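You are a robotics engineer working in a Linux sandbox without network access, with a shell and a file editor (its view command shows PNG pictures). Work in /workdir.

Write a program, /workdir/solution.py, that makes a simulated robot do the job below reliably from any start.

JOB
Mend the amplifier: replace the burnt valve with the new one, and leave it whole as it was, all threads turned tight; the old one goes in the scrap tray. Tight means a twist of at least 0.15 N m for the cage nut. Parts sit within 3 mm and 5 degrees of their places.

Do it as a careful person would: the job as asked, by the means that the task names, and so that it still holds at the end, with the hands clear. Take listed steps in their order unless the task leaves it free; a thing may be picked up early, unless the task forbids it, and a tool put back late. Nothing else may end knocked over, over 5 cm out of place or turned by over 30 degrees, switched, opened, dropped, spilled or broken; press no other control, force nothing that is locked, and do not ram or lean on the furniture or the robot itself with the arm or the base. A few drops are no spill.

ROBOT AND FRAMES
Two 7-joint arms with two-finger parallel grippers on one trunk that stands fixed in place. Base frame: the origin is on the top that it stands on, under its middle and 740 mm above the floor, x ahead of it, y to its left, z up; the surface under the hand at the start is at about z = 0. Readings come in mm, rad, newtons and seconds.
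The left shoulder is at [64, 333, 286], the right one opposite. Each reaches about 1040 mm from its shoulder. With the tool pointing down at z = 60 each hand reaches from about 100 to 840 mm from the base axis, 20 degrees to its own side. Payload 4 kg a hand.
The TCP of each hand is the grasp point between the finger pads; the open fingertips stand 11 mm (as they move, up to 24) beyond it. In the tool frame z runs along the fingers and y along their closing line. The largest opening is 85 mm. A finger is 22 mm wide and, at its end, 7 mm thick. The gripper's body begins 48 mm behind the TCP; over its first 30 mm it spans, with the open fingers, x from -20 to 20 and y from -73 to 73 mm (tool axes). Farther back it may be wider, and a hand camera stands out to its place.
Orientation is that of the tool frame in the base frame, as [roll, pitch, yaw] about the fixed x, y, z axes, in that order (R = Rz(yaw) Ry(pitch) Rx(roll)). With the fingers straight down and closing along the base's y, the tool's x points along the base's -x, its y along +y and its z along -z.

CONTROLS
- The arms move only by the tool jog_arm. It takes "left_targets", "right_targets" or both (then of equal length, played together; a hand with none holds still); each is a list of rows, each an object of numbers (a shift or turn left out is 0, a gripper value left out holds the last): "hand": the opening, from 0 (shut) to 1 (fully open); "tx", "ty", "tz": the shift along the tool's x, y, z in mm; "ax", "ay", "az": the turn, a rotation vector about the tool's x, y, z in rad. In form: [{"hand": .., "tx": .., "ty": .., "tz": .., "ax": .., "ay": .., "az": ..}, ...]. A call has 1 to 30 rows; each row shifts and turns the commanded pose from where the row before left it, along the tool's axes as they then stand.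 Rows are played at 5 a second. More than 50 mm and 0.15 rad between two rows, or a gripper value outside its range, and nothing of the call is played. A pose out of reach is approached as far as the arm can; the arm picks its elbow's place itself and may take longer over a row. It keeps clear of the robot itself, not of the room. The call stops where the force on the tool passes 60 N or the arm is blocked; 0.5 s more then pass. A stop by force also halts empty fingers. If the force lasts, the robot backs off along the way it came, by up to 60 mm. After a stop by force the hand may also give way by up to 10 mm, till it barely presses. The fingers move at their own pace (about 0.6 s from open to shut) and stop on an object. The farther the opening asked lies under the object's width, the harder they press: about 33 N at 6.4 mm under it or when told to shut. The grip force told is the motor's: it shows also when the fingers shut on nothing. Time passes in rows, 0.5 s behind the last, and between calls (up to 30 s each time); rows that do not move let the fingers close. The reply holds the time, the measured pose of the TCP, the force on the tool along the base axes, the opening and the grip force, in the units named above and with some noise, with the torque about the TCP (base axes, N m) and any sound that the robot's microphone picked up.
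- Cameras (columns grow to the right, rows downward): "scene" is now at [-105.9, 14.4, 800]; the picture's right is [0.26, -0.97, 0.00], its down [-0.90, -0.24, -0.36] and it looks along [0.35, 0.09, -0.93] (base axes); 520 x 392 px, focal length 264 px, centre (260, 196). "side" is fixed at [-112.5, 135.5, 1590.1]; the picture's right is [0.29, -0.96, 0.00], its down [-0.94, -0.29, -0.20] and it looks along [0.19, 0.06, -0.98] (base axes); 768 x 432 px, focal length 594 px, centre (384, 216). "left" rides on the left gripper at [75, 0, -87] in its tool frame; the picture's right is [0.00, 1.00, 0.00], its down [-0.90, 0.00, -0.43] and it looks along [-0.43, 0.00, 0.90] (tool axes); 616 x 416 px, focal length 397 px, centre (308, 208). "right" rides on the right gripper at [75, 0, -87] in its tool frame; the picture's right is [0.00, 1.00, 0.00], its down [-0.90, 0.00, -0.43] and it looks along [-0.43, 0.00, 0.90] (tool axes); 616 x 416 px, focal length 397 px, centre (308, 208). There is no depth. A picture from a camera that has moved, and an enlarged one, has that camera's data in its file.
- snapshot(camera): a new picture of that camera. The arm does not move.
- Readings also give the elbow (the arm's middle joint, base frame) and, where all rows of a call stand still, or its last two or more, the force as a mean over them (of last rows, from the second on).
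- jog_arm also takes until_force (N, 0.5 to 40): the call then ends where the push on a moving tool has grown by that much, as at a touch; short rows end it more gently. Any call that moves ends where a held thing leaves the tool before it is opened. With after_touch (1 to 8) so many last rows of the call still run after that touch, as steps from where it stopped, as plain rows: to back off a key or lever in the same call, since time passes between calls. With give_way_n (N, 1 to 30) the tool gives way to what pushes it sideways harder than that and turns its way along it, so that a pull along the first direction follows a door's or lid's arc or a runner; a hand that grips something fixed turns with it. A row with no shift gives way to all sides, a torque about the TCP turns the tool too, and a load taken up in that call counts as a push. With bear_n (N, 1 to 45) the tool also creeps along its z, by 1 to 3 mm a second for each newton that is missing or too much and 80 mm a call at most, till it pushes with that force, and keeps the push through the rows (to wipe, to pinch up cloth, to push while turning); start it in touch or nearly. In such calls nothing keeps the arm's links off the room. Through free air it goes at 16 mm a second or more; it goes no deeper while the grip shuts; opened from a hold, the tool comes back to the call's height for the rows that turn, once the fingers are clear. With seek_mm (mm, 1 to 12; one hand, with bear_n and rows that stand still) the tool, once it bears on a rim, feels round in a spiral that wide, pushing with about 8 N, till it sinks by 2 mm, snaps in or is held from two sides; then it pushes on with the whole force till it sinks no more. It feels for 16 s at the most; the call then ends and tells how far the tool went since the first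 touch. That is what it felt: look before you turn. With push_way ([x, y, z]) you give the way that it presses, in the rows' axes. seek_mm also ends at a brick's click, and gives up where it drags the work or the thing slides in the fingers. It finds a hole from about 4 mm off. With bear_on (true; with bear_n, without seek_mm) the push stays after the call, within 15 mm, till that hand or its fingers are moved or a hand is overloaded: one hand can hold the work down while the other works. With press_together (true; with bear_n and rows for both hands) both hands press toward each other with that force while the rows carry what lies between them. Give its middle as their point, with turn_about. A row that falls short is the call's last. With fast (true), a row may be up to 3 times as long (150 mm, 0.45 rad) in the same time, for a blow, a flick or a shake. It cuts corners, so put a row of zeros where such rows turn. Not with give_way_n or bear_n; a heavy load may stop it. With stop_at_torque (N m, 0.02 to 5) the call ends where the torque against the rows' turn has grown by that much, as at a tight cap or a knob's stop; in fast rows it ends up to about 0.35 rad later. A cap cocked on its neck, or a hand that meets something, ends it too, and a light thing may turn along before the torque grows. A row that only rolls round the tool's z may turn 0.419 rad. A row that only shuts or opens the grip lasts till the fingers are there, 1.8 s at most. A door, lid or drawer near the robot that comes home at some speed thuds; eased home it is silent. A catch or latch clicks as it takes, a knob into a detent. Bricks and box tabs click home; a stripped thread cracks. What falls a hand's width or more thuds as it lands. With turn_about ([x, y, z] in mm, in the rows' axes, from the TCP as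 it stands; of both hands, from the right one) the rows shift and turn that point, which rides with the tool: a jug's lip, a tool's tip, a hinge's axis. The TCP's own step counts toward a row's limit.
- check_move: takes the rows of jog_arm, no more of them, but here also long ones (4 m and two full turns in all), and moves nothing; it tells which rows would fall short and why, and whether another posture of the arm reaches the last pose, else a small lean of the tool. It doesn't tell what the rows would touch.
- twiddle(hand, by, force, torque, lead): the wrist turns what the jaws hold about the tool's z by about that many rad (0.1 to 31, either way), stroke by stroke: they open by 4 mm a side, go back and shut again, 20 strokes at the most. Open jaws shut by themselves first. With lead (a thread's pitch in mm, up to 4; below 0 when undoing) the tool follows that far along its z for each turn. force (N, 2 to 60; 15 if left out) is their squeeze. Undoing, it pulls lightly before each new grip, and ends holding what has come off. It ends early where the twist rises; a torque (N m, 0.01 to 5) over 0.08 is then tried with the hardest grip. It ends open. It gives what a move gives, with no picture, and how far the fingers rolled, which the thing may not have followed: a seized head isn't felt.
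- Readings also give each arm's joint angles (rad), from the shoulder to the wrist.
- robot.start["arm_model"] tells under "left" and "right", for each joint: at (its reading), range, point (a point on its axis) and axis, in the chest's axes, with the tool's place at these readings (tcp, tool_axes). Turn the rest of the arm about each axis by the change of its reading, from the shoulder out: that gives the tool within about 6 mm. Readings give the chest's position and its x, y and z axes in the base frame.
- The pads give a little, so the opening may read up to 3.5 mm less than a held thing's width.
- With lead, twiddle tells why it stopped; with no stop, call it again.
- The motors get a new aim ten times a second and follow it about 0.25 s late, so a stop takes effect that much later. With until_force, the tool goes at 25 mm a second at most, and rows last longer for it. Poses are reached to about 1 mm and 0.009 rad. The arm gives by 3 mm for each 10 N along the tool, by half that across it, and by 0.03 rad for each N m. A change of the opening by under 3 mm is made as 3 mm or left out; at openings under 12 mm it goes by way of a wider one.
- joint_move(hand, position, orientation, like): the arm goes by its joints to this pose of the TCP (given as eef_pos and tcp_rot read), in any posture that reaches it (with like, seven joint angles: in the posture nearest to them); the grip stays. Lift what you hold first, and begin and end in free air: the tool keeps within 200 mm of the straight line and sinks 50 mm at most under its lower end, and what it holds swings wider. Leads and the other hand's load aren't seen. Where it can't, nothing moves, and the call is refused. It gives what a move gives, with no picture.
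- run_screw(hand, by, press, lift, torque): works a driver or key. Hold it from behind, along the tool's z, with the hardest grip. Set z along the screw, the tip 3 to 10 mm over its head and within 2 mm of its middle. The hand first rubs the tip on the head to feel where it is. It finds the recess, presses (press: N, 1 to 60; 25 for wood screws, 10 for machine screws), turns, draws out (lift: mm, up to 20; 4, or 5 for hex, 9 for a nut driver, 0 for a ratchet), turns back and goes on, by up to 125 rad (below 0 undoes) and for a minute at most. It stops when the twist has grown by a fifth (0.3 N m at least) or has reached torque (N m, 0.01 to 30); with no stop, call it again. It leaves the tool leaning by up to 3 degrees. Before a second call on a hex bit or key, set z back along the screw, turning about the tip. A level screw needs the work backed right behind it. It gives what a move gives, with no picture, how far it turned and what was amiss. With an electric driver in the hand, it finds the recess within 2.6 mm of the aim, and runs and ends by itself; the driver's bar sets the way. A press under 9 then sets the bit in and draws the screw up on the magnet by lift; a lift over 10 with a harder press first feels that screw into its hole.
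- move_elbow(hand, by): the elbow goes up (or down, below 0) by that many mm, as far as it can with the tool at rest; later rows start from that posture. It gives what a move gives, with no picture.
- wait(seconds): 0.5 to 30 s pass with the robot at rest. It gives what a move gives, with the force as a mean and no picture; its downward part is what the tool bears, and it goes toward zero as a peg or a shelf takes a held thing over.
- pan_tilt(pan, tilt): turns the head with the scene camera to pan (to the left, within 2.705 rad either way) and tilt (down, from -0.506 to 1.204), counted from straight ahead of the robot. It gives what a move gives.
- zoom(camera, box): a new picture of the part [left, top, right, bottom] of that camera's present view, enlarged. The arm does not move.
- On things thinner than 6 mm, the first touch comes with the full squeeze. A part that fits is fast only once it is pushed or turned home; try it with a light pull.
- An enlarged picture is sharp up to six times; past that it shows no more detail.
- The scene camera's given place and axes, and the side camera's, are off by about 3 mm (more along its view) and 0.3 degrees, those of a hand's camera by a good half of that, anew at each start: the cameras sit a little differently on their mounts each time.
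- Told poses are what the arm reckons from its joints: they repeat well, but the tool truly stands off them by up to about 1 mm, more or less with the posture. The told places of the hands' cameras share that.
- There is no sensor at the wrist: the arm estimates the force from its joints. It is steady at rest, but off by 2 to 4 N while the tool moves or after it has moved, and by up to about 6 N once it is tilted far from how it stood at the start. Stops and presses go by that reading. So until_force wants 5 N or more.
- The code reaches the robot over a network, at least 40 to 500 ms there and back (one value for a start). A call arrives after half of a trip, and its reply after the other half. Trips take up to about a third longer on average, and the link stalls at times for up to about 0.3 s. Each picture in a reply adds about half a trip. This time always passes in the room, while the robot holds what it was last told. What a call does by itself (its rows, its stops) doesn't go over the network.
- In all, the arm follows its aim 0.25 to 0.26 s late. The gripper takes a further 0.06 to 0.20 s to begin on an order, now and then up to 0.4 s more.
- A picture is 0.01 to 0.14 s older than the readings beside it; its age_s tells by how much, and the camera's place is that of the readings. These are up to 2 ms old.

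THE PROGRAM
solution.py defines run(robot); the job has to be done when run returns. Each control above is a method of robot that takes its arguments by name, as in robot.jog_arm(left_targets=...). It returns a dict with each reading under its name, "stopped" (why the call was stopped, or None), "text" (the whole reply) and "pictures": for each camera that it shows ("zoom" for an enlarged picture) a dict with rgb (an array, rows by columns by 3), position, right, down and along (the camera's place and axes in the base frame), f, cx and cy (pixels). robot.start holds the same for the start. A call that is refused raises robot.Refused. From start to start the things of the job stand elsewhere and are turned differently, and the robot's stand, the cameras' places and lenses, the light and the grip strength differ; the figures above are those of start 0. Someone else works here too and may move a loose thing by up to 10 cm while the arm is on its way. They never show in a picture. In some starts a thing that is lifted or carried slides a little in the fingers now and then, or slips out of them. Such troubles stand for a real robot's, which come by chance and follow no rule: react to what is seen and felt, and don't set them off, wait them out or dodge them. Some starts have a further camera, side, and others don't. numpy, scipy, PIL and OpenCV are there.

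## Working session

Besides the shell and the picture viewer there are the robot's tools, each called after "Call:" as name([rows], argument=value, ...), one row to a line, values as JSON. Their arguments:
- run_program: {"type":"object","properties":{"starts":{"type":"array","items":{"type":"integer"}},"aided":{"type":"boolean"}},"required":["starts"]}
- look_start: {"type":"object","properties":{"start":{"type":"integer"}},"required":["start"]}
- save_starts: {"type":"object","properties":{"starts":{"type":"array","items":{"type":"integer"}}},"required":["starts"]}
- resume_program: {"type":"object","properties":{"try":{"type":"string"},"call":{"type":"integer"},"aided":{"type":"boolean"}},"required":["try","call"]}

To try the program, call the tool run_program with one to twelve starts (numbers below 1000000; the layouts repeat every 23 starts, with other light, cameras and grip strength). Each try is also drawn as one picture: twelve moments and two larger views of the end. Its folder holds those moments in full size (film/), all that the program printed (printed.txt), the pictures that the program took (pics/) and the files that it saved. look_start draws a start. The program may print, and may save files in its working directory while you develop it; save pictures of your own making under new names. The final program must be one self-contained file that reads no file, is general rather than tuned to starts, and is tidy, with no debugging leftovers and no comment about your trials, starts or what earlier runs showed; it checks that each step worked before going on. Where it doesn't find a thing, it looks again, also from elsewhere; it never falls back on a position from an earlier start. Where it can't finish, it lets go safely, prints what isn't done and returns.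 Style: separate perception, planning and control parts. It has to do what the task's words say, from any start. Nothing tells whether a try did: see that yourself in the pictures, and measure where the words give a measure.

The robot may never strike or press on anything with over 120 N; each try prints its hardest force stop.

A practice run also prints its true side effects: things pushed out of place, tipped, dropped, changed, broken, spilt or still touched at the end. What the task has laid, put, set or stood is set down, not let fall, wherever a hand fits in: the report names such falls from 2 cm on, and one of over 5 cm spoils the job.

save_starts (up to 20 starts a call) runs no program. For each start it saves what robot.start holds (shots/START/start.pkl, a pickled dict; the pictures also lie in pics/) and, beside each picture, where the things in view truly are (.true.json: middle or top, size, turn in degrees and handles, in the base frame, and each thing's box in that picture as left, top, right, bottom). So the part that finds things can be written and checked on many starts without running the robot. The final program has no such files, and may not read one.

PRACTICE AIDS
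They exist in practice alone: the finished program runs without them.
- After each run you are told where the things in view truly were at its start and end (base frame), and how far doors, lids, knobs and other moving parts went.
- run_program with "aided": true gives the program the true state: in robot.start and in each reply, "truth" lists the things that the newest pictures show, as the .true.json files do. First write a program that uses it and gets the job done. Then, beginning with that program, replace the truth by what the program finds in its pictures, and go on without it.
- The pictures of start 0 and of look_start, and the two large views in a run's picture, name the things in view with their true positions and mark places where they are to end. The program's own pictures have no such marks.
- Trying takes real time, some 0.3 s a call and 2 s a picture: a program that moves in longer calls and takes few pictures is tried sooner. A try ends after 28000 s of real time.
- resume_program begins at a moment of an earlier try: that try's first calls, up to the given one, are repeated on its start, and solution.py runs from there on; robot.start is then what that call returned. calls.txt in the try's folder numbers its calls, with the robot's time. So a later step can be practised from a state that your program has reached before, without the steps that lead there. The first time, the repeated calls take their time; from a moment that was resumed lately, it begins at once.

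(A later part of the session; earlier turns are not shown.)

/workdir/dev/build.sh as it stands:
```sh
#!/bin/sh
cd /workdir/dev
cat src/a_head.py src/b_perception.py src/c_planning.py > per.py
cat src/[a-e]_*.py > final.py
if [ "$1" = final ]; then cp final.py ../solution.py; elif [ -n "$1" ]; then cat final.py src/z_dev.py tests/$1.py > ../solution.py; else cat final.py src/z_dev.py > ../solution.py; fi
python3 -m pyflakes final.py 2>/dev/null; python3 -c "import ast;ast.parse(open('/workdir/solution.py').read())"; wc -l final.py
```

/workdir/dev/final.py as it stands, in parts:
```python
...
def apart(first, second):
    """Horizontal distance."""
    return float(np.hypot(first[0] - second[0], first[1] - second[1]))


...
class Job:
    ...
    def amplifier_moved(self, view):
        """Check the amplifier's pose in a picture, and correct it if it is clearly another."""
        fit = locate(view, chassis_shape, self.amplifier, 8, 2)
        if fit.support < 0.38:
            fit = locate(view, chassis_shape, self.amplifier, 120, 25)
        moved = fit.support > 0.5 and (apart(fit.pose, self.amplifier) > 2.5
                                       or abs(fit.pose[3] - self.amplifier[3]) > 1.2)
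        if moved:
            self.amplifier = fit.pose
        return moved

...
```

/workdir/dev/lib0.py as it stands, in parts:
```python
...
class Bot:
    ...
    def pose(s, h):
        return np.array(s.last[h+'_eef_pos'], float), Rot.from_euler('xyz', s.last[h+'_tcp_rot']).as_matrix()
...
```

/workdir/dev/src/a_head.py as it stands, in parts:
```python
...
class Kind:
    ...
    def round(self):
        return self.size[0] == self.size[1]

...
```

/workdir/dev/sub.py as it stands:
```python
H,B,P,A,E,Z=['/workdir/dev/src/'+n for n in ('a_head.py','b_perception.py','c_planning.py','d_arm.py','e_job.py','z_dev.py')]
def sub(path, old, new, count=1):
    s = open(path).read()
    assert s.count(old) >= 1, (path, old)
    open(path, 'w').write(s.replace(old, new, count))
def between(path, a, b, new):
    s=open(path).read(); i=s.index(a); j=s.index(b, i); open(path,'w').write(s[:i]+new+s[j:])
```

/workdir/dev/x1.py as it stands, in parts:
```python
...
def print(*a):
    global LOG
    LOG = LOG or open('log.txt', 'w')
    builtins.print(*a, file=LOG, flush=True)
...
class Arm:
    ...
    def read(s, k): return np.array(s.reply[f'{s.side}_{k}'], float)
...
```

```bash
cd /workdir/dev; cat t76.py; echo ----; cat t64.py; echo ----; cat t59.py; echo ----; cat src/z_dev.py; ls /workdir; ls /workdir/runs | tail -30
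```

```text
from t64 import *
import glob,pickle
from multiprocessing import Pool
np.set_printoptions(precision=1,suppress=True,linewidth=200)
def job(a):
    d,n=a; v,j=load(d,n); t=[t for t in j['truth'] if t['name']=='valve cage' and 'centre' in t][0]
    fit,lean=recognise_tumbled(v,CAGE)
    hz=t['centre'][2]+67*np.cos(np.radians(t['tilt'])); R=np.array(j['R']); yaw=bearing(R[:,0])
    return dict(d=d,n=n,tilt=t['tilt'],hz=hz,err=fit.pose[2]+139.5-hz,sup=fit.support,merit=fit.merit,rel=abs(nearest_angle(yaw-t['yaw'],0)),yerr=abs(nearest_angle(fit.pose[3]-t['yaw'],0)),off=(fit.pose[:2]-np.array(j['tcp'][:2]))@R[:2,:2],h=j['tcp'][2]-hz,lean=lean)
if __name__=='__main__':
    todo=[]
    for d in sorted(glob.glob('/workdir/runs/0[45]*')):
        for f in sorted(glob.glob(d+'/s[0-9][0-9][0-9].json')):
            j=json.load(open(f))
            t=[t for t in j['truth'] if t['name']=='valve cage' and 'centre' in t]
            if t and t[0]['tilt']>20 and j['width']>80 and j['f']<420 and j['f']>330 and apart(t[0]['centre'],j['tcp'])<170: todo.append((d,int(f[-8:-5])))
    print(len(todo))
    with Pool(6) as p: R=p.map(job,todo)
    pickle.dump(R,open('tum.pkl','wb'))
    for r in sorted(R,key=lambda r:r['rel']//30*1000+r['h']):
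        if r['sup']>0.68: print(r['d'][-12:],r['n'],'tilt',r['tilt'],'rel %3.0f h %3.0f'%(r['rel'],r['h']),'off',r['off'],'err %5.1f yerr %2.0f sup %.2f'%(r['err'],r['yerr'],r['sup']))
----
import json, re, sys, numpy as np, cv2
from PIL import Image
from per import *
def load(d,n):
    j=json.load(open(f'{d}/s{n:03d}.json')); j['rgb']=np.array(Image.open(f'{d}/s{n:03d}.png').convert('RGB'))
    return View(j,np.array(j['mount'])),j
if __name__=='__main__':
    tiles=[]
    for s,ns in ((88,(23,28)),(90,(33,38)),(91,(23,None))):
        d=f'/workdir/runs/053_start{s}'
        recs=[(int(m[1]),np.array(m[2].split(),float),float(m[3]),int(m[4])) for m in re.finditer(r'REC pic(\d+) cage nut -> \[(.*?)\] s=(\S+) m=\S+ lean=(\d+)',open(d+'/log.txt').read())]
        for n in ns:
            n=n or recs[-1][0]
            v,j=load(d,n); im=j['rgb'].copy()
            for k,p,sup,lean in recs:
                if k==n and sup>=0.6:
                    px,_=trace(v,visible_edges(v,POSTURES[NUT][lean],p),p)
                    for q in px: cv2.circle(im,(int(q[0]),int(q[1])),0,(255,0,255),-1)
                    cv2.putText(im,f'z{p[2]:.0f} {sup}',tuple(int(x) for x in px.max(0)),0,0.45,(255,255,0),1)
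            cv2.putText(im,f'{s} pic{n}',(4,14),0,0.5,(255,0,0),1); tiles.append(cv2.resize(im,(616,416)))
    Image.fromarray(np.vstack([np.hstack(tiles[0::2]),np.hstack(tiles[1::2])])).save('false_053.png')
----
import json, glob, os, sys, numpy as np
from PIL import Image
from per import *
np.set_printoptions(precision=1,suppress=True,linewidth=160)
def pic(f):
    j=json.load(open(f[:-4]+'.json')); j['rgb']=np.array(Image.open(f).convert('RGB')); return j
def tcp(j):
    R=np.array([j['right'],j['down'],j['along']],float)
    C=np.array([[0,1,0],[-0.903,0,-0.43],[-0.43,0,0.903]])
    A=R.T@C
    return np.array(j['position'])-A@[75,0,-87],A
def shots_of(d):
    calls=[l.split() for l in open(d+'/calls.txt')]
    shots=[(int(l[0]),l[1],l[3]) for l in calls if len(l)>3 and l[3] in('snapshot','zoom')]
    fs=[f for f in sorted(glob.glob(d+'/pics/*.png')) if not os.path.basename(f).startswith('000')]
    return [(sh[0],f) for sh,f in zip(shots,fs)]
def mount_of(d):
    S=shots_of(d)
    sc=View(pic(S[0][1]))
    amp=find_by_colour(sc,AMPLIFIER,is_dark,130,180)
    fit=locate(View(pic(S[1][1])),closed_cage_shape,amp,25,5)
    places=[home_pose(fit.pose,NUT,o) for o in (STUD,-STUD)]
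    sightings=[]
    for k in range(6):
        v=View(pic(S[2+k][1])); nut=locate(v,nut_shape,places[k//3],8)
        bore=refine(v,bore_shape,nut.pose,[3,3,0,0]).pose
        sightings.append((v.picture,k//3,v.project(bore[:3]+[0,0,15])))
    mount,(a,b)=calibrate(sightings,[p[:2] for p in places])
    return mount,np.array([*(a+b)/2,0,bearing(a-b)])
if __name__=='__main__':
    d='/workdir/runs/052_start233'
    mount,amp=mount_of(d); print(mount,amp,home_pose(amp,NUT,-STUD))
    S=dict(shots_of(d))
    j=pic(S[453]); p,A=tcp(j); v=View(j,mount)
    f=locate(v,nut_shape,np.array([*p[:2],0,90]),6); print('table',p,f)
    nut=Thing(NUT)
    lever=A.T@(f.pose[:3]+nut.middle-p)
    for c in (456,463):
        j=pic(S[c]); p,A=tcp(j); v=View(j,mount); yaw=bearing(A[:,0])
        g=np.append(p+A@lever-nut.middle,90)
        sunk=locate_height(v,nut_shape,g,12,4)
        f=locate_held(v,nut,g,yaw)
        print(c,'tcp',p,'guess',g,'\n   sunk',sunk,'\n   held',f,'\n   refine only',refine(v,nut_shape,g,[1,0.1,3,0.2]))
        if f.support>=0.8*NUT.support: lever=A.T@(f.pose[:3]+nut.middle-p)
----


# ---------------- development logging ----------------
import builtins, json, functools, traceback
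np.set_printoptions(precision=1, suppress=True, linewidth=220)
_log = open('log.txt', 'w'); _state = dict(truth=[], n=0, job=None, clock=0, depth=0)
def log(*a): builtins.print(*a, file=_log, flush=True)
def _near(name, X):
    c = [t for t in _state['truth'] if name in t['name'] and 'centre' in t]
    if not c: return None
    t = min(c, key=lambda t: np.linalg.norm(np.array([*t['centre'][:2], t['foot_top_z'][0]])-X[:3]))
    return np.array([*t['centre'][:2], t['foot_top_z'][0]])-X[:3], t['tilt']
class _Robot:
    def __init__(s, r): s.r = r; s.start = r.start; s.Refused = r.Refused; s.n = 0
    def __getattr__(s, name):
        def f(**k):
            s.n += 1
            try: r = getattr(s.r, name)(**k)
            except s.Refused as e: log('  REFUSED', name, e); raise
            if 'truth' in r: _state['truth'] = r['truth']
            if 'right_eef_pos' in r and name != 'check_move':
                _state['clock'] = r['clock']; g = lambda k: np.array(r['right_'+k])
                extra = [l for l in r['text'].split('\n') if not l.startswith(('left_', 'right_', 'chest', 'head', 'clock', 'stopped')) and 'joints allow' not in l]
                log(f"  #{s.n} [{r['clock']}] {name} {len(k.get('right_targets', []))}{[x for x in k if 'targets' not in x] or ''} p={g('eef_pos')} F={g('ft_force')} Mz={g('moment')[2]} w={g('gripper_width')} g={g('finger_force')} q={g('joint angles')}", (r['stopped'] or '')[:110], extra or '')
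            elif name == 'check_move': log(f'  #{s.n} check_move', {k: v for k, v in r.items() if 'short' in k}, r['text'][:200].replace('\n', ' | '))
            else:
                _state['n'] += 1; log(f'  #{s.n} {name}', k, 'pic', _state['n'])
                p = list(r['pictures'].values())[0]; d = {k: np.asarray(v).tolist() for k, v in p.items() if k != 'rgb'}; j = _state['job']
                d.update(truth=r.get('truth', []), mount=j.mount.tolist(), tcp=j.arm.position.tolist(), R=j.arm.axes.tolist(), width=j.arm.width, amp=None if j.amplifier is None else j.amplifier.tolist())
                from PIL import Image
                Image.fromarray(p['rgb']).save(f"s{_state['n']:03d}.png"); json.dump(d, open(f"s{_state['n']:03d}.json", 'w'))
            return r
        return f
def _fmt(x):
    if isinstance(x, Thing): return f'<{x.kind.name} {x.pose} lean={x.lean}>'
    if isinstance(x, Grasp): return 'Grasp'+str(np.array(x, float))
    if isinstance(x, Kind): return x.name
    if isinstance(x, View): return 'view'
    if isinstance(x, Fit): return f'{x.pose} s={x.support:.2f}'
    if callable(x): return getattr(x, '__name__', 'f')
    if isinstance(x, (tuple, list)): return '('+', '.join(_fmt(y) for y in x)+')'
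    if isinstance(x, float): return f'{x:.2f}'
    return str(x)
_NAMES = dict(nut_shape='cage nut', cap_shape='clamp cap', clamp_shape='valve clamp', cage_shape='valve cage', valve_shape='new valve', tray_shape='scrap tray')
def _wrap_fit(f):
    def g(view, shape, guess, *a):
        r = f(view, shape, guess, *a); t = _near(_NAMES.get(shape.__name__, '??'), r.pose)
        log(f"FIT {f.__name__} pic{_state['n']} {shape.__name__} {_fmt(a[:2])} d={r.pose-guess} -> {_fmt(r)}", f'truth-fit={t[0]} tilt {t[1]}' if t else ''); return r
    return g
_locate, _recognise = locate, recognise
locate, locate_height = _wrap_fit(locate), _wrap_fit(locate_height)
_locate_held = locate_held
def locate_held(view, thing, guess, yaw):
    r = _locate_held(view, thing, guess, yaw); t = _near(_NAMES.get(thing.shape.__name__, '??'), r.pose)
    log(f"HELD {thing.kind.name} d={r.pose-guess} -> {_fmt(r)}", f'truth-fit={t[0]} tilt {t[1]}' if t else ''); return r
def recognise(view, kind, guess, radius, **k):
    global locate
    keep, locate = locate, _locate
    try: r = _recognise(view, kind, guess, radius, **k)
    finally: locate = keep
    t = _near({CLAMP: 'valve clamp', CAGE: 'valve cage', VALVE: ' valve'}.get(kind, kind.name), r[0].pose)
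    if r[0].support > 0.6 or view.mm_per_pixel(guess) < 0.7: log(f"REC pic{_state['n']} {kind.name} -> {_fmt(r[0])} m={r[0].merit:.0f} lean={r[1]}", f'truth-fit={t[0]} tilt {t[1]}' if t else '')
    return r
def _wrap(name, f):
    @functools.wraps(f)
    def g(*a, **k):
        args = a[1:] if isinstance(a[0], Job) else a[:1]
        log(f"CALL {name} {_fmt(args)[:150]}")
        try: r = f(*a, **k)
        except Exception as e: log('RAISE', name, type(e).__name__, e); raise
        j = _state['job']
        if r is not None or j.held: log(f'RET {name}', _fmt(r)[:150] if r is not None else '', f'held={j.held_pose()} lever={j.lever}' if j.held else '')
        return r
    return g
for _n in 'take_off park gather put_back put_in scrap_burnt_valve measure_amplifier find sightings identify reach_for set_right note_drop choose_spot pick_up set_down take_hold enter press push_home touch_top screw_down go_over_tray lay_in_tray check_home withdraw unscrew pull_out check_hold'.split():
    if hasattr(Job, _n): setattr(Job, _n, _wrap(_n, getattr(Job, _n)))
for _n in 'find_burnt_side'.split(): globals()[_n] = _wrap(_n, globals()[_n])
_init = Job.__init__
def _job_init(s, robot): _state['job'] = s; _init(s, robot)
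Job.__init__ = _job_init
_run = run
def run(robot):
    try: _run(_Robot(robot))
    except Exception: log(traceback.format_exc()); raise
    j = _state['job']; log('END', _state['clock'], 'mount', j.mount[:3], np.degrees(j.mount[3:])*10, 'amp', j.amplifier)
dev
pics
runs
shots
solution.py
start0
062_start267
062_start268
062_start269
062_start270
062_start271
063_start14
063_start15
063_start2
063_start20
063_start21
063_start4
063_start8
063_start9
064_start11
064_start15
064_start17
064_start2
064_start20
064_start21
064_start5
064_start8
064_start9
065_start1
065_start10
065_start11
065_start12
065_start13
065_start3
065_start6
065_start7
```

```bash
cd /workdir/dev; cat src/b_perception.py
```

```text
# ======================================================================================================
# Perception
# ======================================================================================================

# Support is the share of a shape's edge samples that the picture confirms, and merit their number less the rest's.
Fit = namedtuple("Fit", "pose support merit")

TABLE_GREEN = np.array([112, 142, 105])
MAP_PITCH = 5.0
MAP_POINTS = np.stack(np.meshgrid(np.arange(-50, 700, MAP_PITCH), np.arange(-600, 450, MAP_PITCH),
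                                  indexing="ij"), -1)


class View:
    """A picture with its camera; `mount` corrects the told place and axes of the camera."""

    def __init__(self, picture, mount=np.zeros(6)):
        axes = np.array([picture[key] for key in ("right", "down", "along")], float)
        self.picture = picture
        self.eye = np.asarray(picture["position"], float) + mount[:3] @ axes
        self.axes = Rotation.from_rotvec(mount[3:]).as_matrix() @ axes
        self.focal = picture["f"]
        self.centre = np.array([picture["cx"], picture["cy"]]) - 0.5
        self.size = np.array(picture["rgb"].shape[1::-1])

    @cached_property
    def image(self):
        """The picture, smoothed, with its exposure and colour cast evened out by the table's green."""
        image = cv2.GaussianBlur(self.picture["rgb"].astype(np.float32), (0, 0), 0.7)
        table = image[is_table(image)]
        return image * np.float32(TABLE_GREEN / np.percentile(table, 70, axis=0)) if len(table) > 5000 else image

    @cached_property
    def edge_field(self):
        """Per pixel, the edge's doubled direction as a complex number whose size saturates at one."""
        smooth = cv2.GaussianBlur(self.image, (0, 0), 1.0)
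        slope = (cv2.Sobel(smooth, cv2.CV_32F, 1, 0) + 1j * cv2.Sobel(smooth, cv2.CV_32F, 0, 1)) / 8
        return np.pad((slope ** 2).sum(-1) / ((np.abs(slope) ** 2).sum(-1) + 36), 1)

    def project(self, points):
        local = (points - self.eye) @ self.axes.T
        return self.centre + self.focal * local[..., :2] / np.maximum(local[..., 2:], 1.0)

    def shows(self, pixels):
        return ((pixels >= 2) & (pixels <= self.size - 3)).all(-1)

    def sample(self, pixels):
        places = np.float32(pixels).reshape(-1, pixels.shape[-2], 2)
        return cv2.remap(self.image, places, None, cv2.INTER_LINEAR).reshape(*pixels.shape[:-1], 3)

    def colours(self, xy, z):
        """The colours seen at these points of a level plane."""
        return self.sample(self.project(np.insert(np.asarray(xy, float), 2, z, axis=-1)))

    def meets(self, pixel, z):
        """The point at height z that is seen at a pixel."""
        ray = np.append((pixel - self.centre) / self.focal, 1) @ self.axes
        return self.eye + ray * (z - self.eye[2]) / ray[2]

    def mm_per_pixel(self, pose):
        return float((pose[:3] - self.eye) @ self.axes[2]) / self.focal


def grid(radius, step):
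    """Level shifts that fill a disc."""
    ticks = step * np.arange(-np.ceil(radius / step), np.ceil(radius / step) + 1)
    shifts = np.stack([*np.meshgrid(ticks, ticks), np.zeros((len(ticks), len(ticks)))], -1).reshape(-1, 3)
    return shifts[np.linalg.norm(shifts, axis=1) <= radius + step / 2]


def visible_edges(view, shape, pose):
    return np.vstack(shape((view.eye - pose[:3]) @ orientation(pose)))


def trace(view, edges, pose, shifts=np.zeros(3)):
    """Where the edge samples fall in the picture, and their normals there."""
    turn = orientation(pose).T
    points = edges[:, :3] @ turn + pose[:3] + shifts
    pixels = view.project(points)
    along = view.project(points + edges[:, 3:] @ turn) - pixels
    along /= np.linalg.norm(along, axis=-1, keepdims=True) + 1e-9
    return pixels, along[..., ::-1] * [1, -1]


def edge_scores(view, shape, pose, shifts):
    pixels, normals = trace(view, visible_edges(view, shape, pose), pose, shifts[:, None])
    cells = np.clip(np.rint(pixels) + 1, 0, view.size + 1).astype(int)
    facing = (normals[..., 0] - 1j * normals[..., 1]) ** 2
    return (view.edge_field[cells[..., 1], cells[..., 0]] * facing).real.mean(1)


def candidates(view, shape, guess, shifts, turns=(0,), count=1, spacing=12):
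    """The best few distinct poses among the shifts and turns of a guess."""
    scores = np.array([edge_scores(view, shape, guess + turn * np.eye(len(guess))[3], shifts) for turn in turns])
    for _ in range(count):
        turn, shift = np.unravel_index(scores.argmax(), scores.shape)
        if scores[turn, shift] > -1:
            yield guess + np.pad([*shifts[shift], turns[turn]], (0, len(guess) - 4))
        scores[:, np.linalg.norm(shifts - shifts[shift], axis=1) < spacing] = -1


def edge_offsets(view, pixels, normals, reach):
    """For each sample, the way along its normal to the likeliest edge (NaN where there is none)."""
    ticks = np.arange(-reach - 1, reach + 1.1, 0.5)
    across = pixels[:, None] + ticks[:, None] * normals[:, None]
    beside = normals[:, None, ::-1] * [1, -1]
    profile = sum(view.sample(across + side * beside) for side in (-1, 0, 1)) / 3
    slope = np.linalg.norm(profile[:, 2:] - profile[:, :-2], axis=-1)
    before, middle, after = slope[:, :-2], slope[:, 1:-1], slope[:, 2:]
    peaks = (middle >= before) & (middle > after) & (middle > 6)
    merit = peaks * np.sqrt(middle) * np.exp(-(ticks[2:-2] / reach) ** 2)
    best = np.arange(len(pixels)), merit.argmax(1)
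    bend = np.minimum(before[best] - 2 * middle[best] + after[best], -1e-6)
    offsets = ticks[2:-2][best[1]] + 0.25 * (before[best] - after[best]) / bend
    return np.where((merit[best] > 0) & view.shows(pixels), offsets, np.nan)


def refine(view, shape, start, spread):
    """Fit a shape to the picture's edges; `spread` tells how far each number of the pose may stray."""
    pose = np.array(start, float)
    stiffness = 1 / np.maximum(spread, 1e-3) ** 2
    for reach in (4, 3, 2, 2):
        edges = visible_edges(view, shape, pose)
        pixels, normals = trace(view, edges, pose)
        offsets = edge_offsets(view, pixels, normals, reach)
        seen = np.isfinite(offsets)
        slopes = np.stack([10 * ((trace(view, edges, pose + nudge)[0] - pixels) * normals).sum(1)
                           for nudge in 0.1 * np.eye(len(pose))], 1)[seen]
        misses = offsets[seen]
        for _ in range(5):
            weighted = slopes.T / (1 + (3 * misses / reach) ** 2)
            change = np.linalg.solve(weighted @ slopes + np.diag(stiffness),
                                     weighted @ offsets[seen] + stiffness * (start - pose))
            misses = offsets[seen] - slopes @ change
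        pose += change
    shown, confirmed = max(view.shows(pixels).sum(), 0.7 * len(pixels)), np.sum(np.abs(misses) < 1.2)
    return Fit(pose, confirmed / shown, 2 * confirmed - shown)


def locate(view, shape, guess, radius, swing=0.0, thorough=False):
    """The best fit within `radius` and `swing` of a guess."""
    step = max(2 * view.mm_per_pixel(guess) * (1.5 if swing > 30 and radius > 30 else 1), 0.5)
    extent = np.linalg.norm(visible_edges(view, shape, guess)[:, :2], axis=1).max()
    turn_step = np.degrees(1.5 * step / extent)
    turns = turn_step * np.arange(-np.ceil(swing / turn_step), np.ceil(swing / turn_step) + 1)
    count, spacing = (4, 3) if thorough else (1 + int(radius // 30), 12)
    fits = [refine(view, shape, pose, [3, 3, 0, max(3, turn_step) if swing else 0])
            for pose in candidates(view, shape, guess, grid(radius, step), turns, count, spacing)]
    return max(fits, key=lambda fit: fit.support)


def locate_height(view, shape, guess, below, above):
    """The fit of a shape whose place is known but for its height."""
    shifts = np.arange(-below, above + 0.1, 0.5)[:, None] * [0, 0, 1]
    return refine(view, shape, next(candidates(view, shape, guess, shifts)), [1, 0.1, 3, 0.2])


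def locate_held(view, thing, guess, yaw):
    """The fit of a held part. If it has slid at all, then down or, if that fits much better, also toward `yaw`."""
    below = 40 if thing.kind is VALVE else 12
    sunk = locate_height(view, thing.shape, guess, below, 4)
    if abs(sunk.pose[2] - guess[2]) < 2:
        return sunk
    ways, heights = np.linspace(-4.5, 4.5, 13), np.arange(-below, 4.1, 0.5)
    shifts = np.array([[*way * heading(yaw), z] for way, z in product(ways, heights)])
    slid = refine(view, thing.shape, next(candidates(view, thing.shape, guess, shifts)), [2, 2, 3, 1])
    return slid if slid.support > max(sunk.support + 0.15, thing.kind.support) else sunk


def metal_bars(view, length):
    """Poses at which a level bar of about this length would look like a bright oblong patch in the picture."""
    bright = cv2.morphologyEx(np.uint8(is_metal(view.image)), cv2.MORPH_OPEN, np.ones((3, 3)))
    for outline in cv2.findContours(bright, cv2.RETR_EXTERNAL, cv2.CHAIN_APPROX_SIMPLE)[0]:
        middle, sides, angle = cv2.minAreaRect(outline)
        if max(sides) < 2 * min(sides) or not off_fingers(view, np.array(middle)):
            continue
        half = max(sides) / 2 * heading(angle + 90 * (sides[1] > sides[0]))
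        for z in np.arange(15, view.eye[2] - 100, 15):
            first, second = (view.meets(np.add(middle, way), z) for way in (half, -half))
            if 0.8 < apart(first, second) / length < 1.15:
                yield np.append((first + second) / 2, bearing(first - second))


def recognise_tumbled(view, kind):
    """The best fit of a long part at any lean, and that lean. Its pose is as if it hung upright by its handle."""
    shape, length, leans = TUMBLES[kind]
    corners = np.array([*product((-0.5, 0.5), (-0.5, 0.5), [0])]) * kind.size - [0, 0, kind.middle]

    def rating(fit):
        under_table = -(fit.pose[2] + corners @ orientation(fit.pose)[2]).min()
        return fit.merit - 3 * max(under_table - 4, 0)

    guesses = [guess for bar in metal_bars(view, length) for lean in leans
               for guess in candidates(view, shape, np.append(bar, lean), grid(14, 2.5), (-3, 0, 3))]
    guesses = sorted(guesses, key=lambda guess: -edge_scores(view, shape, guess, np.zeros((1, 3)))[0])[:30]
    for _ in range(5):
        fits = sorted((refine(view, shape, guess, [8, 8, 15, 6, 12, 12]) for guess in guesses), key=rating)
        guesses = [fit.pose for fit in fits[-8:]]
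    best = fits[-1] if fits else Fit(np.zeros(6), 0, 0)
    return best._replace(pose=best.pose[:4] - [0, 0, kind.middle, 0]), tuple(best.pose[4:].tolist())


def check_valve_ends(view, fit):
    """The fit of a lying valve, confirmed or ruled out by its brown base and its bright top."""
    base, top = (np.median(view.colours(shifted(fit.pose, z - VALVE.middle)[:2] + grid(4, 2)[:, :2],
                                        fit.pose[2] + 26), axis=0) for z in (22, 79))
    bright = top.mean() > max(100, base.mean() + 15) and not is_table(top) and not is_orange(top)
    return fit._replace(support=fit.support + 0.1) if bright and hues(base)[0] > 0.03 else Fit(fit.pose, 0, -np.inf)


def check_grey(view, shape, fit):
    """The fit of a nut or cap, ruled out if next to nothing inside its outline is grey."""
    outline = trace(view, visible_edges(view, shape, fit.pose), fit.pose)[0]
    middle = outline.mean(0)
    inside = view.sample(middle + np.array([0.35, 0.6, 0.8])[:, None, None] * (outline - middle))
    return fit if is_grey(inside).mean() > 0.12 else Fit(fit.pose, 0, -np.inf)


def check_barrel(view, fit):
    """The fit of a lying nut, ruled out unless its barrel is steely and shades round its axis but not along it."""
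    axis, centre = np.append(heading(fit.pose[3]), 0), fit.pose[:3] + [0, 0, NUT.rest(90)]
    across = np.cross(axis, view.eye - centre)
    across /= np.linalg.norm(across)
    arc = NUT.rest(90) * heading(np.linspace(-55, 55, 12)) @ [np.cross(across, axis), across]
    barrel = view.sample(view.project(centre + arc + np.linspace(-4, 3.5, 6)[:, None, None] * axis))
    shade, (red, yellow) = np.log(barrel + 10).mean(-1), np.median(hues(barrel), axis=(1, 2))
    curved = shade.std() > max(3 * np.median(shade.std(0)), 0.06)
    steely = abs(red + 0.02) < 0.11 and abs(yellow - 0.14) < 0.11 and 65 < np.median(barrel) < 190
    return fit if curved and steely else Fit(fit.pose, 0, -np.inf)


def recognise(view, kind, guess, radius, least=0.68):
    """The best fit of a part that may have fallen over, and its lean. A tumbled one needs the `least` support."""
    if not kind.round:
        upright = max((locate(view, kind.shape, np.array([*guess[:2], foot, guess[3]]), radius, 90)
                       for foot in (0, DECK)[:1 + (kind is CLAMP)]), key=lambda fit: fit.support)
        fit, lean = (upright, 0) if upright.support > 0.8 else recognise_tumbled(view, kind)
        return (fit, lean) if fit.support > max(upright.support, least) else (upright, 0)
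    options = []
    for lean, shape in POSTURES[kind].items():
        foot = guess[2] if kind is not VALVE or guess[2] > 20 else 0 if lean else IN_STAND
        for yaw in (0, 90, 180, 270) if lean == 90 else (0,):
            fit = locate(view, shape, np.array([*guess[:2], foot, yaw]), radius, 45 * (lean == 90), thorough=True)
            if lean == 90 and kind is not CAP:
                fit = (check_barrel if kind is NUT else check_valve_ends)(view, fit)
            options.append((fit if kind is VALVE else check_grey(view, shape, fit), lean))
    return max(options, key=lambda option: option[0].merit)


def off_fingers(view, pixels):
    """Whether pixels of the hand camera lie clear of the open fingers."""
    across, down = ((pixels - view.centre) / view.focal).T
    return (np.abs(across) < 0.28) | (down < 0.08)


def small_things(view, width):
    """The hand camera's pixels, off its border and the fingers, at which a thing this wide stands out."""
    size = width / view.mm_per_pixel(view.meets(view.centre, 0))
    image = np.uint8(np.minimum(view.image, 255))
    contrast = cv2.GaussianBlur(view.image - cv2.medianBlur(image, 1 + 2 * int(1.5 * size)), (0, 0), size / 4)
    contrast = np.linalg.norm(contrast, axis=-1)
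    pixels = np.argwhere((contrast == ndimage.maximum_filter(contrast, int(size))) & (contrast > 15))[:, ::-1]
    return pixels[view.shows(pixels - 0.7 * size) & view.shows(pixels + 0.7 * size) & off_fingers(view, pixels)]


def likeliest(view, kind, places, radius):
    """Those few of the places at which a picture most nearly shows a part, corrected by its fit."""
    def openness(place):
        around = view.colours(place[:2] + (radius + 12) * heading(np.arange(0, 360, 15)), place[2])
        return np.mean(is_table(around) | is_orange(around))

    def shines(place):
        colours = view.colours(place[:2] + grid(radius, 1.5)[:, :2], place[2] + 12)
        return np.mean((colours.mean(-1) > 100) & ~is_table(colours) & ~is_orange(colours)) > 0.04

    rated = []
    places = [place for place in places if shines(place) and (place[2] or openness(place) > 0.15)]
    for place in sorted(places, key=openness, reverse=True)[:20]:
        fit = recognise(view, kind, place, radius)[0]
        if fit.support > 0.5:
            rated.append((fit.support + 0.3 * openness(place), np.array([*fit.pose[:2], *place[2:]])))
    return [place for _, place in sorted(rated, key=lambda entry: -entry[0])[:4]]


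def hues(colours):
    """Logarithms of red over green and of green over blue."""
    logs = np.log(colours + 10)
    return logs[..., 0] - logs[..., 1], logs[..., 1] - logs[..., 2]


def is_table(colours):
    red, yellow = hues(colours)
    return (red < -0.02) & (yellow - red > 0.2)


def is_orange(colours):
    red, yellow = hues(colours)
    return (red > 0.2) & (yellow > 0.4) & (red + yellow > 0.9) & (colours[..., 0] > 110)


def is_wood(colours):
    red, yellow = hues(colours)
    return (red > 0.05) & (red < 0.4) & (red + yellow > 0.33) & (yellow < 0.65) & (colours.mean(-1) > 90)


def is_metal(colours):
    red, yellow = hues(colours)
    return (colours.mean(-1) > 82) & (np.abs(red + 0.03) < 0.1) & (np.abs(yellow - red - 0.18) < 0.1)


def is_grey(colours):
    red, yellow = hues(colours)
    return (np.abs(red) < 0.13) & (yellow > -0.05) & (yellow < 0.27) & ~is_table(colours)


def is_dark(colours):
    return (colours[..., 1] < 75) & ~is_table(colours) & ~is_orange(colours)


def free_table(view):
    """Map of the bare table top."""
    return ndimage.binary_opening(is_table(view.colours(MAP_POINTS, 0)), iterations=2)


def find_by_colour(view, kind, has_colour, z, swing):
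    """Look all over the table for a big thing that shows this colour at height z."""
    free = free_table(view)
    if not free.any():
        return None
    corners = cv2.convexHull(np.argwhere(free)[:, ::-1].astype(np.int32))
    table = cv2.fillConvexPoly(np.zeros(free.shape, np.uint8), corners, 1) > 0
    matches = has_colour(view.colours(MAP_POINTS, z)) & table & (MAP_POINTS[..., 0] > -20)
    share = ndimage.uniform_filter(matches.astype(float), int(kind.size[1] / MAP_PITCH))
    fits = []
    while len(fits) < 4 and share.max() > 0.25:
        centre = MAP_POINTS[np.unravel_index(share.argmax(), share.shape)]
        fits.append(locate(view, kind.shape, np.array([*centre, 0, 90]), 0.35 * kind.size[0], swing))
        share[np.linalg.norm(MAP_POINTS - centre, axis=-1) < kind.size[1]] = 0
    best = max(fits, key=lambda fit: fit.support, default=None)
    return best.pose if best and best.support >= 0.7 else None


def find_burnt_side(view, amplifier):
    """The offset of the burnt valve's socket. Its top is an even milky white; a sound one's mirrors."""
    evenness = {}
    for side in (-SOCKET, SOCKET):
        centre = shifted(amplifier, side, z=VALVE.home + 75.5)[:3]
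        spots = view.project(centre) + grid(11, 1)[:, :2] / view.mm_per_pixel(centre)
        brightness = np.log(view.sample(spots).mean(-1) + 10)
        evenness[side] = np.percentile(brightness, 15) - brightness.std()
    burnt, sound = sorted(evenness, key=evenness.get, reverse=True)
    return burnt if evenness[burnt] - evenness[sound] > 0.1 else None


def tray_floor(view, tray):
    """The colours on the tray's floor."""
    spots = np.stack(np.meshgrid(np.arange(-64, 65, 4), np.arange(-44, 45, 4)), -1).reshape(-1, 2)
    return view.colours(tray[:2] + spots @ about_z(tray[3])[:2, :2].T, 15)


def calibrate(sightings, places):
    """The hand camera's mount and the nuts' places, from sightings (picture, nut's index, pixel)."""
    def misfit(guess):
        mount, nuts = guess[:6], np.column_stack([guess[7:].reshape(-1, 2), np.full(len(places), guess[6])])
        misses = [View(picture, mount).project(nuts[index] + [0, 0, NUT.home + 15]) - pixel
                  for picture, index, pixel in sightings]
        return np.concatenate([np.ravel(misses) / 0.4, guess[:7] / scale[:7]])

    scale = np.concatenate([[1.7, 1.7, 3.5, 0.003, 0.003, 0.003, 0.5], np.ones(2 * len(places))])
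    best = least_squares(misfit, np.append(np.zeros(7), places), x_scale=scale, loss="soft_l1", f_scale=2).x
    return best[:6], best[7:].reshape(-1, 2)
```

```bash
cd /workdir/dev; cat > t77.py <<'EOF'
import re,glob,numpy as np
rows=[]
for f in sorted(glob.glob('/workdir/runs/0[3-6]*/log.txt')):
    for m in re.finditer(r'FIT locate pic(\d+) chassis_shape \((\S+), (\S+)\) d=\[(.*?)\] -> \[(.*?)\] s=(\S+)',open(f).read()):
        d=np.array(m[4].split(),float); rows.append((f.split('/')[-2],int(m[1]),float(m[2]),np.hypot(*d[:2]),abs(d[3]),float(m[6])))
print(len(rows))
A=np.array([r[2:] for r in rows])
for lo,hi in ((0,.38),(.38,.5),(.5,.6),(.6,.7),(.7,.8),(.8,1.1)):
    s=(A[:,0]<10)&(A[:,3]>=lo)&(A[:,3]<hi)
    if s.any(): print(lo,hi,s.sum(),'shift pct',np.percentile(A[s,1],[50,90,99,100]).round(1),'yaw',np.percentile(A[s,2],[50,90,99,100]).round(1))
print('accepted as moves / wide searches:')
for r in rows:
    if r[5]>0.5 and (r[3]>2.5 or r[4]>1.2): print(r[0],r[1],'R',r[2],'shift %.1f yaw %.1f s %.2f'%r[3:])
print('wide',(A[:,0]>10).sum(), np.sort(A[A[:,0]>10,3])[-10:])
EOF
python3 t77.py | cut -c1-150 | head -60
```

```text
1953
0 0.38 33 shift pct [3.9 8.  8.8 9.1] yaw [0.5 1.8 2.9 3. ]
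0.38 0.5 530 shift pct [0.5 1.1 1.8 3.4] yaw [0.1 0.3 0.4 1.6]
0.5 0.6 289 shift pct [1.  1.5 2.  2.7] yaw [0.2 0.4 0.6 0.7]
0.6 0.7 611 shift pct [0.7 1.3 1.8 2.2] yaw [0.1 0.3 0.5 0.7]
0.7 0.8 386 shift pct [0.6 1.3 1.7 1.8] yaw [0.1 0.3 0.4 0.5]
0.8 1.1 59 shift pct [0.5 0.9 1.7 1.9] yaw [0.1 0.2 0.3 0.3]
accepted as moves / wide searches:
065_start11 99 R 8.0 shift 2.7 yaw 0.6 s 0.54
wide 45 [0.38 0.38 0.38 0.38 0.38 0.38 0.38 0.38 0.38 0.38]
```

```bash
cd /workdir/dev; cp -r src old/src_065; python3 - <<'EOF'
from sub import *
sub(E,'''        moved = fit.support > 0.5 and (apart(fit.pose, self.amplifier) > 2.5
                                       or abs(fit.pose[3] - self.amplifier[3]) > 1.2)
''','''        moved = fit.support > 0.5 and (apart(fit.pose, self.amplifier) > 4.5
                                       or abs(fit.pose[3] - self.amplifier[3]) > 2)
''')
EOF
./build.sh final; awk 'length>120' final.py | head; cat src/c_planning.py
```

```text
1898 final.py
# ======================================================================================================
# Planning
# ======================================================================================================

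RIGHT_SHOULDER = np.array([64.0, -333.0, 286.0])
LEFT_SHOULDER = np.array([64.0, 333.0, 286.0])
WRIST = 310.0               # from the TCP back to the wrist joint
CAMERA = np.array([75.0, 0.0, -87.0])   # in the tool's frame
FULL_OPENING = 85.0
FINGERTIP = 24.0            # how far the nearly shut fingers reach beyond the TCP
CRUISE = 250.0              # at this height the fingertips pass over everything
SHELF_X, SHELF_Z = 340.0, 315.0     # farther out than this, the TCP stays that low: a shelf hangs there
FARTHEST = 525.0            # farther out than this, the open hand nears the wall
STROKE = 3.2                # rad that the hand turns a nut with one grip
LEAST_TILT, GREATEST_TILT = -45, 65     # beyond these, the hand would touch the table
ROOMY = 12.0                # with less clearance than this, the hand feels its way
SHALLOW = 8.0               # how much less deeply the toppled cage may be gripped, if its handle lies on something
ASKEW_WIDTH = 21.0          # about how wide a nut or cap is that is held at any odd angle

Box = namedtuple("Box", "pose size")

# A way to pick a thing up. Set down with the hand at `tilt_after`, the thing has the lean `lean_after`.
Grasp = namedtuple("Grasp", "yaw tilt width opening gap tilt_after lean_after merit")


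def attitude(yaw, tilt=0.0, roll=0.0):
    """Tool axes: fingers down, the camera toward `yaw`, the fingers then tipped that way by `tilt`."""
    cos, sin = heading(tilt)
    return about_z(yaw) @ [[cos, 0, sin], [0, -1, 0], [sin, 0, -cos]] @ about_z(roll)


def within_reach(tcp, angles):
    wrist = tcp - WRIST * attitude(*angles)[:, 2]
    return 249 < np.linalg.norm(wrist - RIGHT_SHOULDER) < 700


def greatest_yaw(place):
    """How far the camera may swing round a place before it nears the left shoulder."""
    return bearing(LEFT_SHOULDER[:2] - place[:2]) - 42 if apart(LEFT_SHOULDER, place) < 210 else 175.0


def stroke_range(place):
    return greatest_yaw(place) - np.degrees(STROKE), greatest_yaw(place)


def home_pose(amplifier, kind, offset):
    return shifted(amplifier, offset, z=kind.home)


def working_yaw(kind, home, tilt=0.0):
    """The hand's yaw at a part's place in the amplifier. A tilted hand turns its camera off the studs."""
    if tilt:
        return home[3] - 35
    return min(home[3], greatest_yaw(home)) if kind in (NUT, CAP) else home[3]


def surroundings(free):
    """The trunk, the right arm's foot, and the wall behind the far edge of the table."""
    wall = MAP_POINTS[free.sum(1) > 30, 0, 0].max() + 5
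    return [Box(np.zeros(4), (110, 110, 800)), Box(np.array([*RIGHT_SHOULDER[:2], 0, 0]), (85, 85, 340)),
            Box(np.array([wall + 100, 0, 0, 0]), (200, 2000, 800))]


def amplifier_boxes(amplifier, closed):
    """The deck, the capacitors, the transformers, the studs, and the cage or what stands under it."""
    inside = [(226, 68, 176), (69, 9, 200)] if closed else [(152, 34, 165)]
    return ([Box(shifted(amplifier, y=-43), (260, 184, 55)), Box(shifted(amplifier, y=-101), (55, 19, 105))]
            + [Box(shifted(amplifier, offset, -97), (68, 66, 122)) for offset in (-80, 80)]
            + [Box(shifted(amplifier, offset), (6, 6, 191)) for offset in (-STUD, STUD)]
            + [Box(amplifier, size) for size in inside])


def boxes_of(thing):
    length, width, height = thing.kind.size
    if thing.kind is TRAY:
        return ([Box(shifted(thing.pose, x=side * (length / 2 - 2)), (4, width, height)) for side in (-1, 1)]
                + [Box(shifted(thing.pose, y=side * (width / 2 - 2)), (length, 4, height)) for side in (-1, 1)])
    return [Box(thing.pose, thing.kind.size)]


def top_of(box):
    return box.pose[2] + box.size[2]


def distance_to(box, points):
    """From points to a box that stands on the table."""
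    local = (points - [*box.pose[:2], 0]) @ about_z(box.pose[3])
    limits = [box.size[0] / 2, box.size[1] / 2, top_of(box)]
    return np.linalg.norm(np.maximum(np.abs(local) - limits, 0), axis=-1)


def level_gap(box, places, kind):
    """The level gap between a box and a part at these places, its length lying along y."""
    length, width, _ = kind.size
    spine = [np.insert(places + [0, y], 2, 0, axis=-1) for y in np.linspace(-0.5, 0.5, 7) * (length - width)]
    return distance_to(box, np.array(spine)).min(0) - width / 2


def broad(boxes):
    return [box for box in boxes if min(box.size[:2]) > 40]


def level_under(place, boxes):
    """The height of the table or of the highest box at a place."""
    return max([0] + [top_of(box) for box in boxes if distance_to(box, place[:3] * [1, 1, 0]) == 0])


def clear_sight(point, eye, boxes):
    return all(distance_to(box, np.linspace(point, eye, 16)).min() > 0 for box in boxes)


def resting_places(view, pixel, boxes):
    """Where a small thing seen at a pixel may lie: on the table, or on top of a broad box."""
    places = []
    for z in {0} | {top_of(box) for box in broad(boxes) if top_of(box) < view.eye[2] - 80}:
        place = view.meets(pixel, z + 10)
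        if level_under(place, boxes) == z and clear_sight(place + [0, 0, 10], view.eye, broad(boxes)):
            places.append(np.array([*place[:2], z, 0]))
    return places


def clearance(tcp, angles, opening, boxes):
    """The least gap between the hand, taken as a set of balls, and the boxes."""
    half = opening / 2
    finger = [(x, half + y, z, radius) for x in (-6, 6) for y, z, radius in ((3, 19, 5), (6, 7, 7), (6, -10, 8))]
    linkage = [(0, half + 12, -30, 14), (0, half / 2 + 36, -50, 14), (0, 59, -72, 14), (0, 20, -60, 20),
               (0, 22, -88, 21), (18, 18, -116, 14), (-18, 18, -116, 14), (62, 34, -156, 19)]
    body = [(-42, 0, -97, 17), (-42, 0, -112, 17), (81, 0, -100, 21), (58, 0, -115, 12), (62, 0, -156, 19)]
    wrist = [(0, 0, -z, 38 if z < 250 else 50) for z in np.arange(135, WRIST + 1, 25)]
    balls = np.vstack([np.multiply(finger + linkage, [1, side, 1, 1]) for side in (-1, 1)] + [body, wrist])
    centres = tcp + balls[:, :3] @ attitude(*angles).T
    return min((distance_to(box, centres) - balls[:, 3]).min() for box in boxes)


def by_ends(thing, yaw):
    """Whether the hand at this yaw would pinch a long part's handle by its ends."""
    return not thing.kind.round and abs(heading(yaw - thing.pose[3])[0]) < 0.5


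def grasp_point(thing, yaw, tilt):
    """The TCP's place. On a low thing, the fingertips' lower corner stays just off the ground."""
    kind, along = thing.kind, attitude(yaw, tilt)[:, 2]
    if not kind.round:
        deeper = 6 if kind is CAGE and by_ends(thing, yaw) else 0
        return thing.pose[:3] + thing.middle - (kind.grip - kind.middle - deeper) * along
    if not thing.lean and (not tilt or kind is VALVE):
        return thing.pose[:3] + [0, 0, kind.grip]
    sine = heading(tilt)[1]
    return thing.pose[:3] + [*6 * sine * heading(yaw), 1.5 + 11 * abs(sine)] - FINGERTIP * along


def grasp_opening(thing, tcp, angles, width, boxes):
    """The usual opening if there is room for it, else a narrow one; and the hand's clearance with it."""
    narrow = width + 10 + width // 35 * 2.5
    for opening in (narrow if thing.lean and thing.kind.round else max(thing.kind.opening, narrow), narrow):
        gap = clearance(tcp, angles, opening, boxes)
        if gap > ROOMY:
            break
    return opening, gap


def in_sight(thing, tcp, angles, boxes):
    target = thing.pose[:3] + (thing.middle if thing.tumbled else [0, 0, 20])
    return clear_sight(target, tcp + attitude(*angles) @ CAMERA, boxes)


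def grasp_choices(thing):
    """Yaws and tilts of the hand, each with the thing's lean away from that yaw (None if held askew)."""
    kind, yaw = thing.kind, thing.pose[3]
    tilts = (0, 12, 30, 45, 60, -12, -30, LEAST_TILT)
    if thing.toppled:       # pinched lightly by the handle's ends, it swings upright as it is lifted
        return [(yaw + turn, tilt, tilt) for turn in (-90, 90) for tilt in (0, -12, 12)]
    if not kind.round:
        pitch, roll = thing.lean or (0, 0)
        across = [(yaw, -pitch, -pitch), (yaw + 180, pitch, pitch)]
        ends = [(yaw + 90, roll, roll), (yaw - 90, -roll, -roll)]
        return across * (abs(roll) <= max(abs(pitch), 10)) + ends * (abs(pitch) <= max(abs(roll), 10))
    if kind is VALVE and thing.lean:
        return [(yaw, 0, -90), (yaw + 180, 0, 90), (yaw + 180, GREATEST_TILT, 90)]
    if kind is VALVE:
        return [(yaw, tilt, 0) for yaw in range(0, 166, 15) for tilt in (0, -6, -12, -18, -24)]
    if thing.lean == 90:
        return [(yaw + turn, tilt, {0: -90, 180: 90}.get(turn)) for turn in range(0, 360, 30) for tilt in tilts]
    return [(yaw, tilt, thing.lean * (1 if tilt > 0 else -1)) for yaw in range(0, 360, 15) for tilt in tilts]


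def turning(kind, tilt, lean):
    """The hand's tilt at which a thing gripped in this way is most nearly upright, and its lean then."""
    greatest = 0 if kind is VALVE else GREATEST_TILT
    options = [(0, 90)] if lean is None else [(tilt - lean + after, abs(after)) for after in (0, 90, -90, 180, -180)]
    return next(option for option in options if LEAST_TILT <= option[0] <= greatest)


def grasps(thing, boxes, failed=()):
    """The ways to pick a loose thing up, the best first: clear of its neighbours, and setting it upright."""
    kind, found = thing.kind, []
    middle_yaw = bearing(thing.pose[:2] - RIGHT_SHOULDER[:2]) + 90
    for yaw, tilt, lean in grasp_choices(thing):
        yaw = nearest_angle(yaw, middle_yaw, 360)
        width = ASKEW_WIDTH if lean is None else kind.handle if by_ends(thing, yaw) else kind.width
        tcp = grasp_point(thing, yaw, tilt)
        opening, gap = grasp_opening(thing, tcp, (yaw, tilt), width, boxes)
        if gap < -3 - SHALLOW * thing.toppled or abs(yaw - middle_yaw) > 165 or not within_reach(tcp, (yaw, tilt)):
            continue
        tilt_after, lean_after = turning(kind, tilt, lean)
        merit = (min(gap, ROOMY) + 5 * min(gap - 4, 0) - 0.03 * abs(yaw - 90) - 0.1 * abs(tilt_after)
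                 - 5 * (abs(tilt) > 5) - 6 * by_ends(thing, yaw) - lean_after / 5
                 - 3 * (lean is None) * abs(heading(2 * (yaw - thing.pose[3]))[1])
                 - 15 * sum(abs(yaw - other.yaw) < 25 and abs(tilt - other.tilt) < 15 for other in failed))
        found.append(Grasp(yaw, tilt, width, opening, gap, tilt_after, lean_after, merit))
    return sorted(found, key=lambda grasp: -grasp.merit)


def placings(thing, grasp, boxes):
    """Yaws at which the hand can set a thing down at its spot for a better grasp, each with the thing then."""
    turn = nearest_angle(thing.pose[3] - grasp.yaw, 0, 360)
    if thing.lean != 90 and thing.kind.round:
        turn = 180 * (grasp.tilt_after < grasp.tilt)
    rated = []
    for yaw in range(0, 181, 15) if thing.kind.round else (0, 180) if by_ends(thing, grasp.yaw) else (90,):
        after = replace(thing, pose=np.array([*thing.spot[:3], yaw + turn]), lean=grasp.lean_after)
        tcp, angles = grasp_point(after, yaw, grasp.tilt_after), (yaw, grasp.tilt_after)
        gap, sequels = clearance(tcp, angles, grasp.width + 12, boxes), grasps(after, boxes)
        if gap > 0 and sequels and sequels[0].lean_after < max(after.lean, 90) and within_reach(tcp, angles):
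            merit = min(gap, 20) + sequels[0].merit - 0.03 * abs(yaw - 90) - 0.01 * abs(yaw - grasp.yaw)
            rated.append((merit, yaw, after))
    return [entry[1:] for entry in sorted(rated, key=lambda entry: -entry[0])]


def parking_poses(kind, free, boxes):
    """Places on the bare table, handy for the right arm, with room for the part and the hand, the best first."""
    wish = {CAGE: (485, -30), CLAMP: (400, -330)}.get(kind, (430, -220))
    length, width, height = kind.size
    room = MAP_PITCH * ndimage.distance_transform_edt(np.pad(free, 1))[1:-1, 1:-1]
    room = ndimage.minimum_filter1d(room, 1 + int((length - width) / MAP_PITCH), axis=1) - width / 2
    lack = np.maximum(55 - room, 0)
    for box in boxes:
        gap = level_gap(box, MAP_POINTS, kind)
        lack += np.maximum((90 if max(height, box.size[2]) > 60 else 42) - gap, 0)
        room = np.minimum(room, gap)
    reach = np.linalg.norm(MAP_POINTS - RIGHT_SHOULDER[:2], axis=-1)
    usable = (room > 18) & (reach > 270) & (reach < 600) & (MAP_POINTS[..., 0] <= FARTHEST)
    cost = np.where(usable, np.linalg.norm(MAP_POINTS - wish, axis=-1) + 8 * lack, np.inf)
    poses = []
    while len(poses) < 10 and cost.min() < np.inf:
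        poses.append(np.array([*MAP_POINTS[np.unravel_index(cost.argmin(), cost.shape)], 0, 90]))
        cost[np.linalg.norm(MAP_POINTS - poses[-1][:2], axis=-1) < 70] = np.inf
    return poses


def route(start, goal, height):
    """Positions from start to goal by way of a height, which is given up under the shelf."""
    def raised(point):
        return [*point[:2], height if point[0] <= SHELF_X else min(height, SHELF_Z)]

    points = [raised(start), raised(goal), list(goal)]
    outer = max(start, goal, key=lambda point: point[0])
    if height > SHELF_Z and outer[0] > SHELF_X:
        points.insert(1, [SHELF_X, outer[1], height])
    return points


def low_route(start, goal, kind, hang, boxes):
    """Positions from start to goal on which a part, its foot `hang` under the TCP, just clears the boxes."""
    places = np.linspace(start[:2], goal[:2], 2 + int(apart(start, goal) / 30))
    foot = np.full(len(places), 40.0)
    for box in (box for box in boxes if top_of(box) < CRUISE):
        under_part = level_gap(box, places, kind) < (30 if kind.round else 45)
        under_hand = distance_to(box, np.insert(places, 2, 0, axis=1)) < 130
        foot = np.max([foot, under_part * (top_of(box) + 14), under_hand * (top_of(box) - hang - 25)], axis=0)
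    spacings = np.linalg.norm(places[:, None] - places, axis=-1)
    heights = hang + (foot - 1.5 * np.maximum(spacings - 31, 0)).max(1)
    return np.column_stack([places, np.where(places[:, 0] > SHELF_X, np.minimum(heights, SHELF_Z), heights)])


def extra_height(thing, x):
    """How much higher than other parts the cage is looked at, as it may be perched on the amplifier."""
    return 70 * (thing.kind is CAGE and x <= SHELF_X)


def viewpoints(thing, boxes):
    """Poses close over a thing in which the open hand is clear and its camera sees the thing, the best first.

    A lying part is looked at along its axis, which shows its ends, and the toppled cage from over its body.
    """
    place, lowest = thing.pose[:3], 170 if thing.tumbled else 90
    if thing.toppled:
        place, lowest = place - orientation([*thing.pose, *thing.lean])[:, 2] * [80, 80, 0], 220
    along = nearest_angle(thing.pose[3], 90)
    yaws = [along, along + 180] * (thing.lean == 90) + [90, 20, 160, 250] if thing.kind.round else [along]
    rated = []
    for rank, yaw in enumerate(yaws + [along - 90, along + 90] * (not thing.kind.round)):
        highest = SHELF_Z + extra_height(thing, place[0]) - thing.pose[2] - thing.kind.grip
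        for rise in np.arange(min(lowest, highest - 1) if thing.tumbled else lowest, highest, 40):
            tcp = np.minimum(place + [0, 0, thing.kind.grip + rise], [FARTHEST, np.inf, np.inf])
            if (within_reach(tcp, [yaw]) and clearance(tcp, [yaw], FULL_OPENING, boxes) > ROOMY
                    and in_sight(thing, tcp, [yaw], boxes)):
                rated.append((rise + 25 * rank, np.append(tcp, yaw)))
                break
    return [pose for _, pose in sorted(rated, key=lambda entry: entry[0])]


def search_stations(thing):
    """Poses of the hand from which to look for a thing, the nearest to its last known place first."""
    x, y = np.clip(thing.pose[:2], [150, -400], [500, 230])
    x = max(x, 280) if y < -200 else x
    places = [(280, -380), (470, -330), (190, -150), (470, -110), (190, 50), (450, 110), (200, 250)]
    stations = ([[x, y + 25, 290, 90], [min(x + 25, 480), y, 290, 20]]
                + [[*place, 300, 90] for place in sorted(places, key=lambda place: apart(place, thing.pose))]
                + [[x, y, 290, min(170, greatest_yaw(np.array([x, y])))]])
    return [[x, y, z + extra_height(thing, x), yaw] for x, y, z, yaw in stations]


def tray_path(spot, yaw):
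    """Waypoints that bring a held valve over a spot in the tray, and nearly lay it down there."""
    stages = ((70, 240, 25, 0), (45, 200, 55, 15), (18, 95, 55, 15), (18, 42, 55, 15))
    return np.array([[*(spot - back * heading(yaw)), z, yaw, tilt, roll] for back, z, tilt, roll in stages])


def tray_paths(tray, boxes):
    """The ways in which the hand can lay the valve in the tray, the best first."""
    rated = []
    for yaw in range(100, 226, 5):
        for along in (0, -12, 12, -24, 24):
            path = tray_path(shifted(tray, along)[:2], yaw)
            tcp, angles = path[-1, :3] + [0, 0, 8], path[-1, 3:]
            gap = clearance(tcp, angles, VALVE.opening, boxes)
            if within_reach(tcp, angles) and gap > -5 and abs(along) + 45 * abs(heading(yaw - tray[3])[0]) < 56:
                rated.append((min(gap, 25) - 0.1 * abs(yaw - 160) - 0.15 * abs(along), path))
    return [path for _, path in sorted(rated, key=lambda entry: -entry[0])]


def probing_offsets(pitch):
    """Where to try for a hole: twice at its reckoned place, then on two rings round that."""
    rings = [pitch * heading(np.arange(0, 360, 60)), 2 * pitch * heading(np.arange(0, 360, 30))]
    return np.vstack([np.zeros((2, 2))] + rings)
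```

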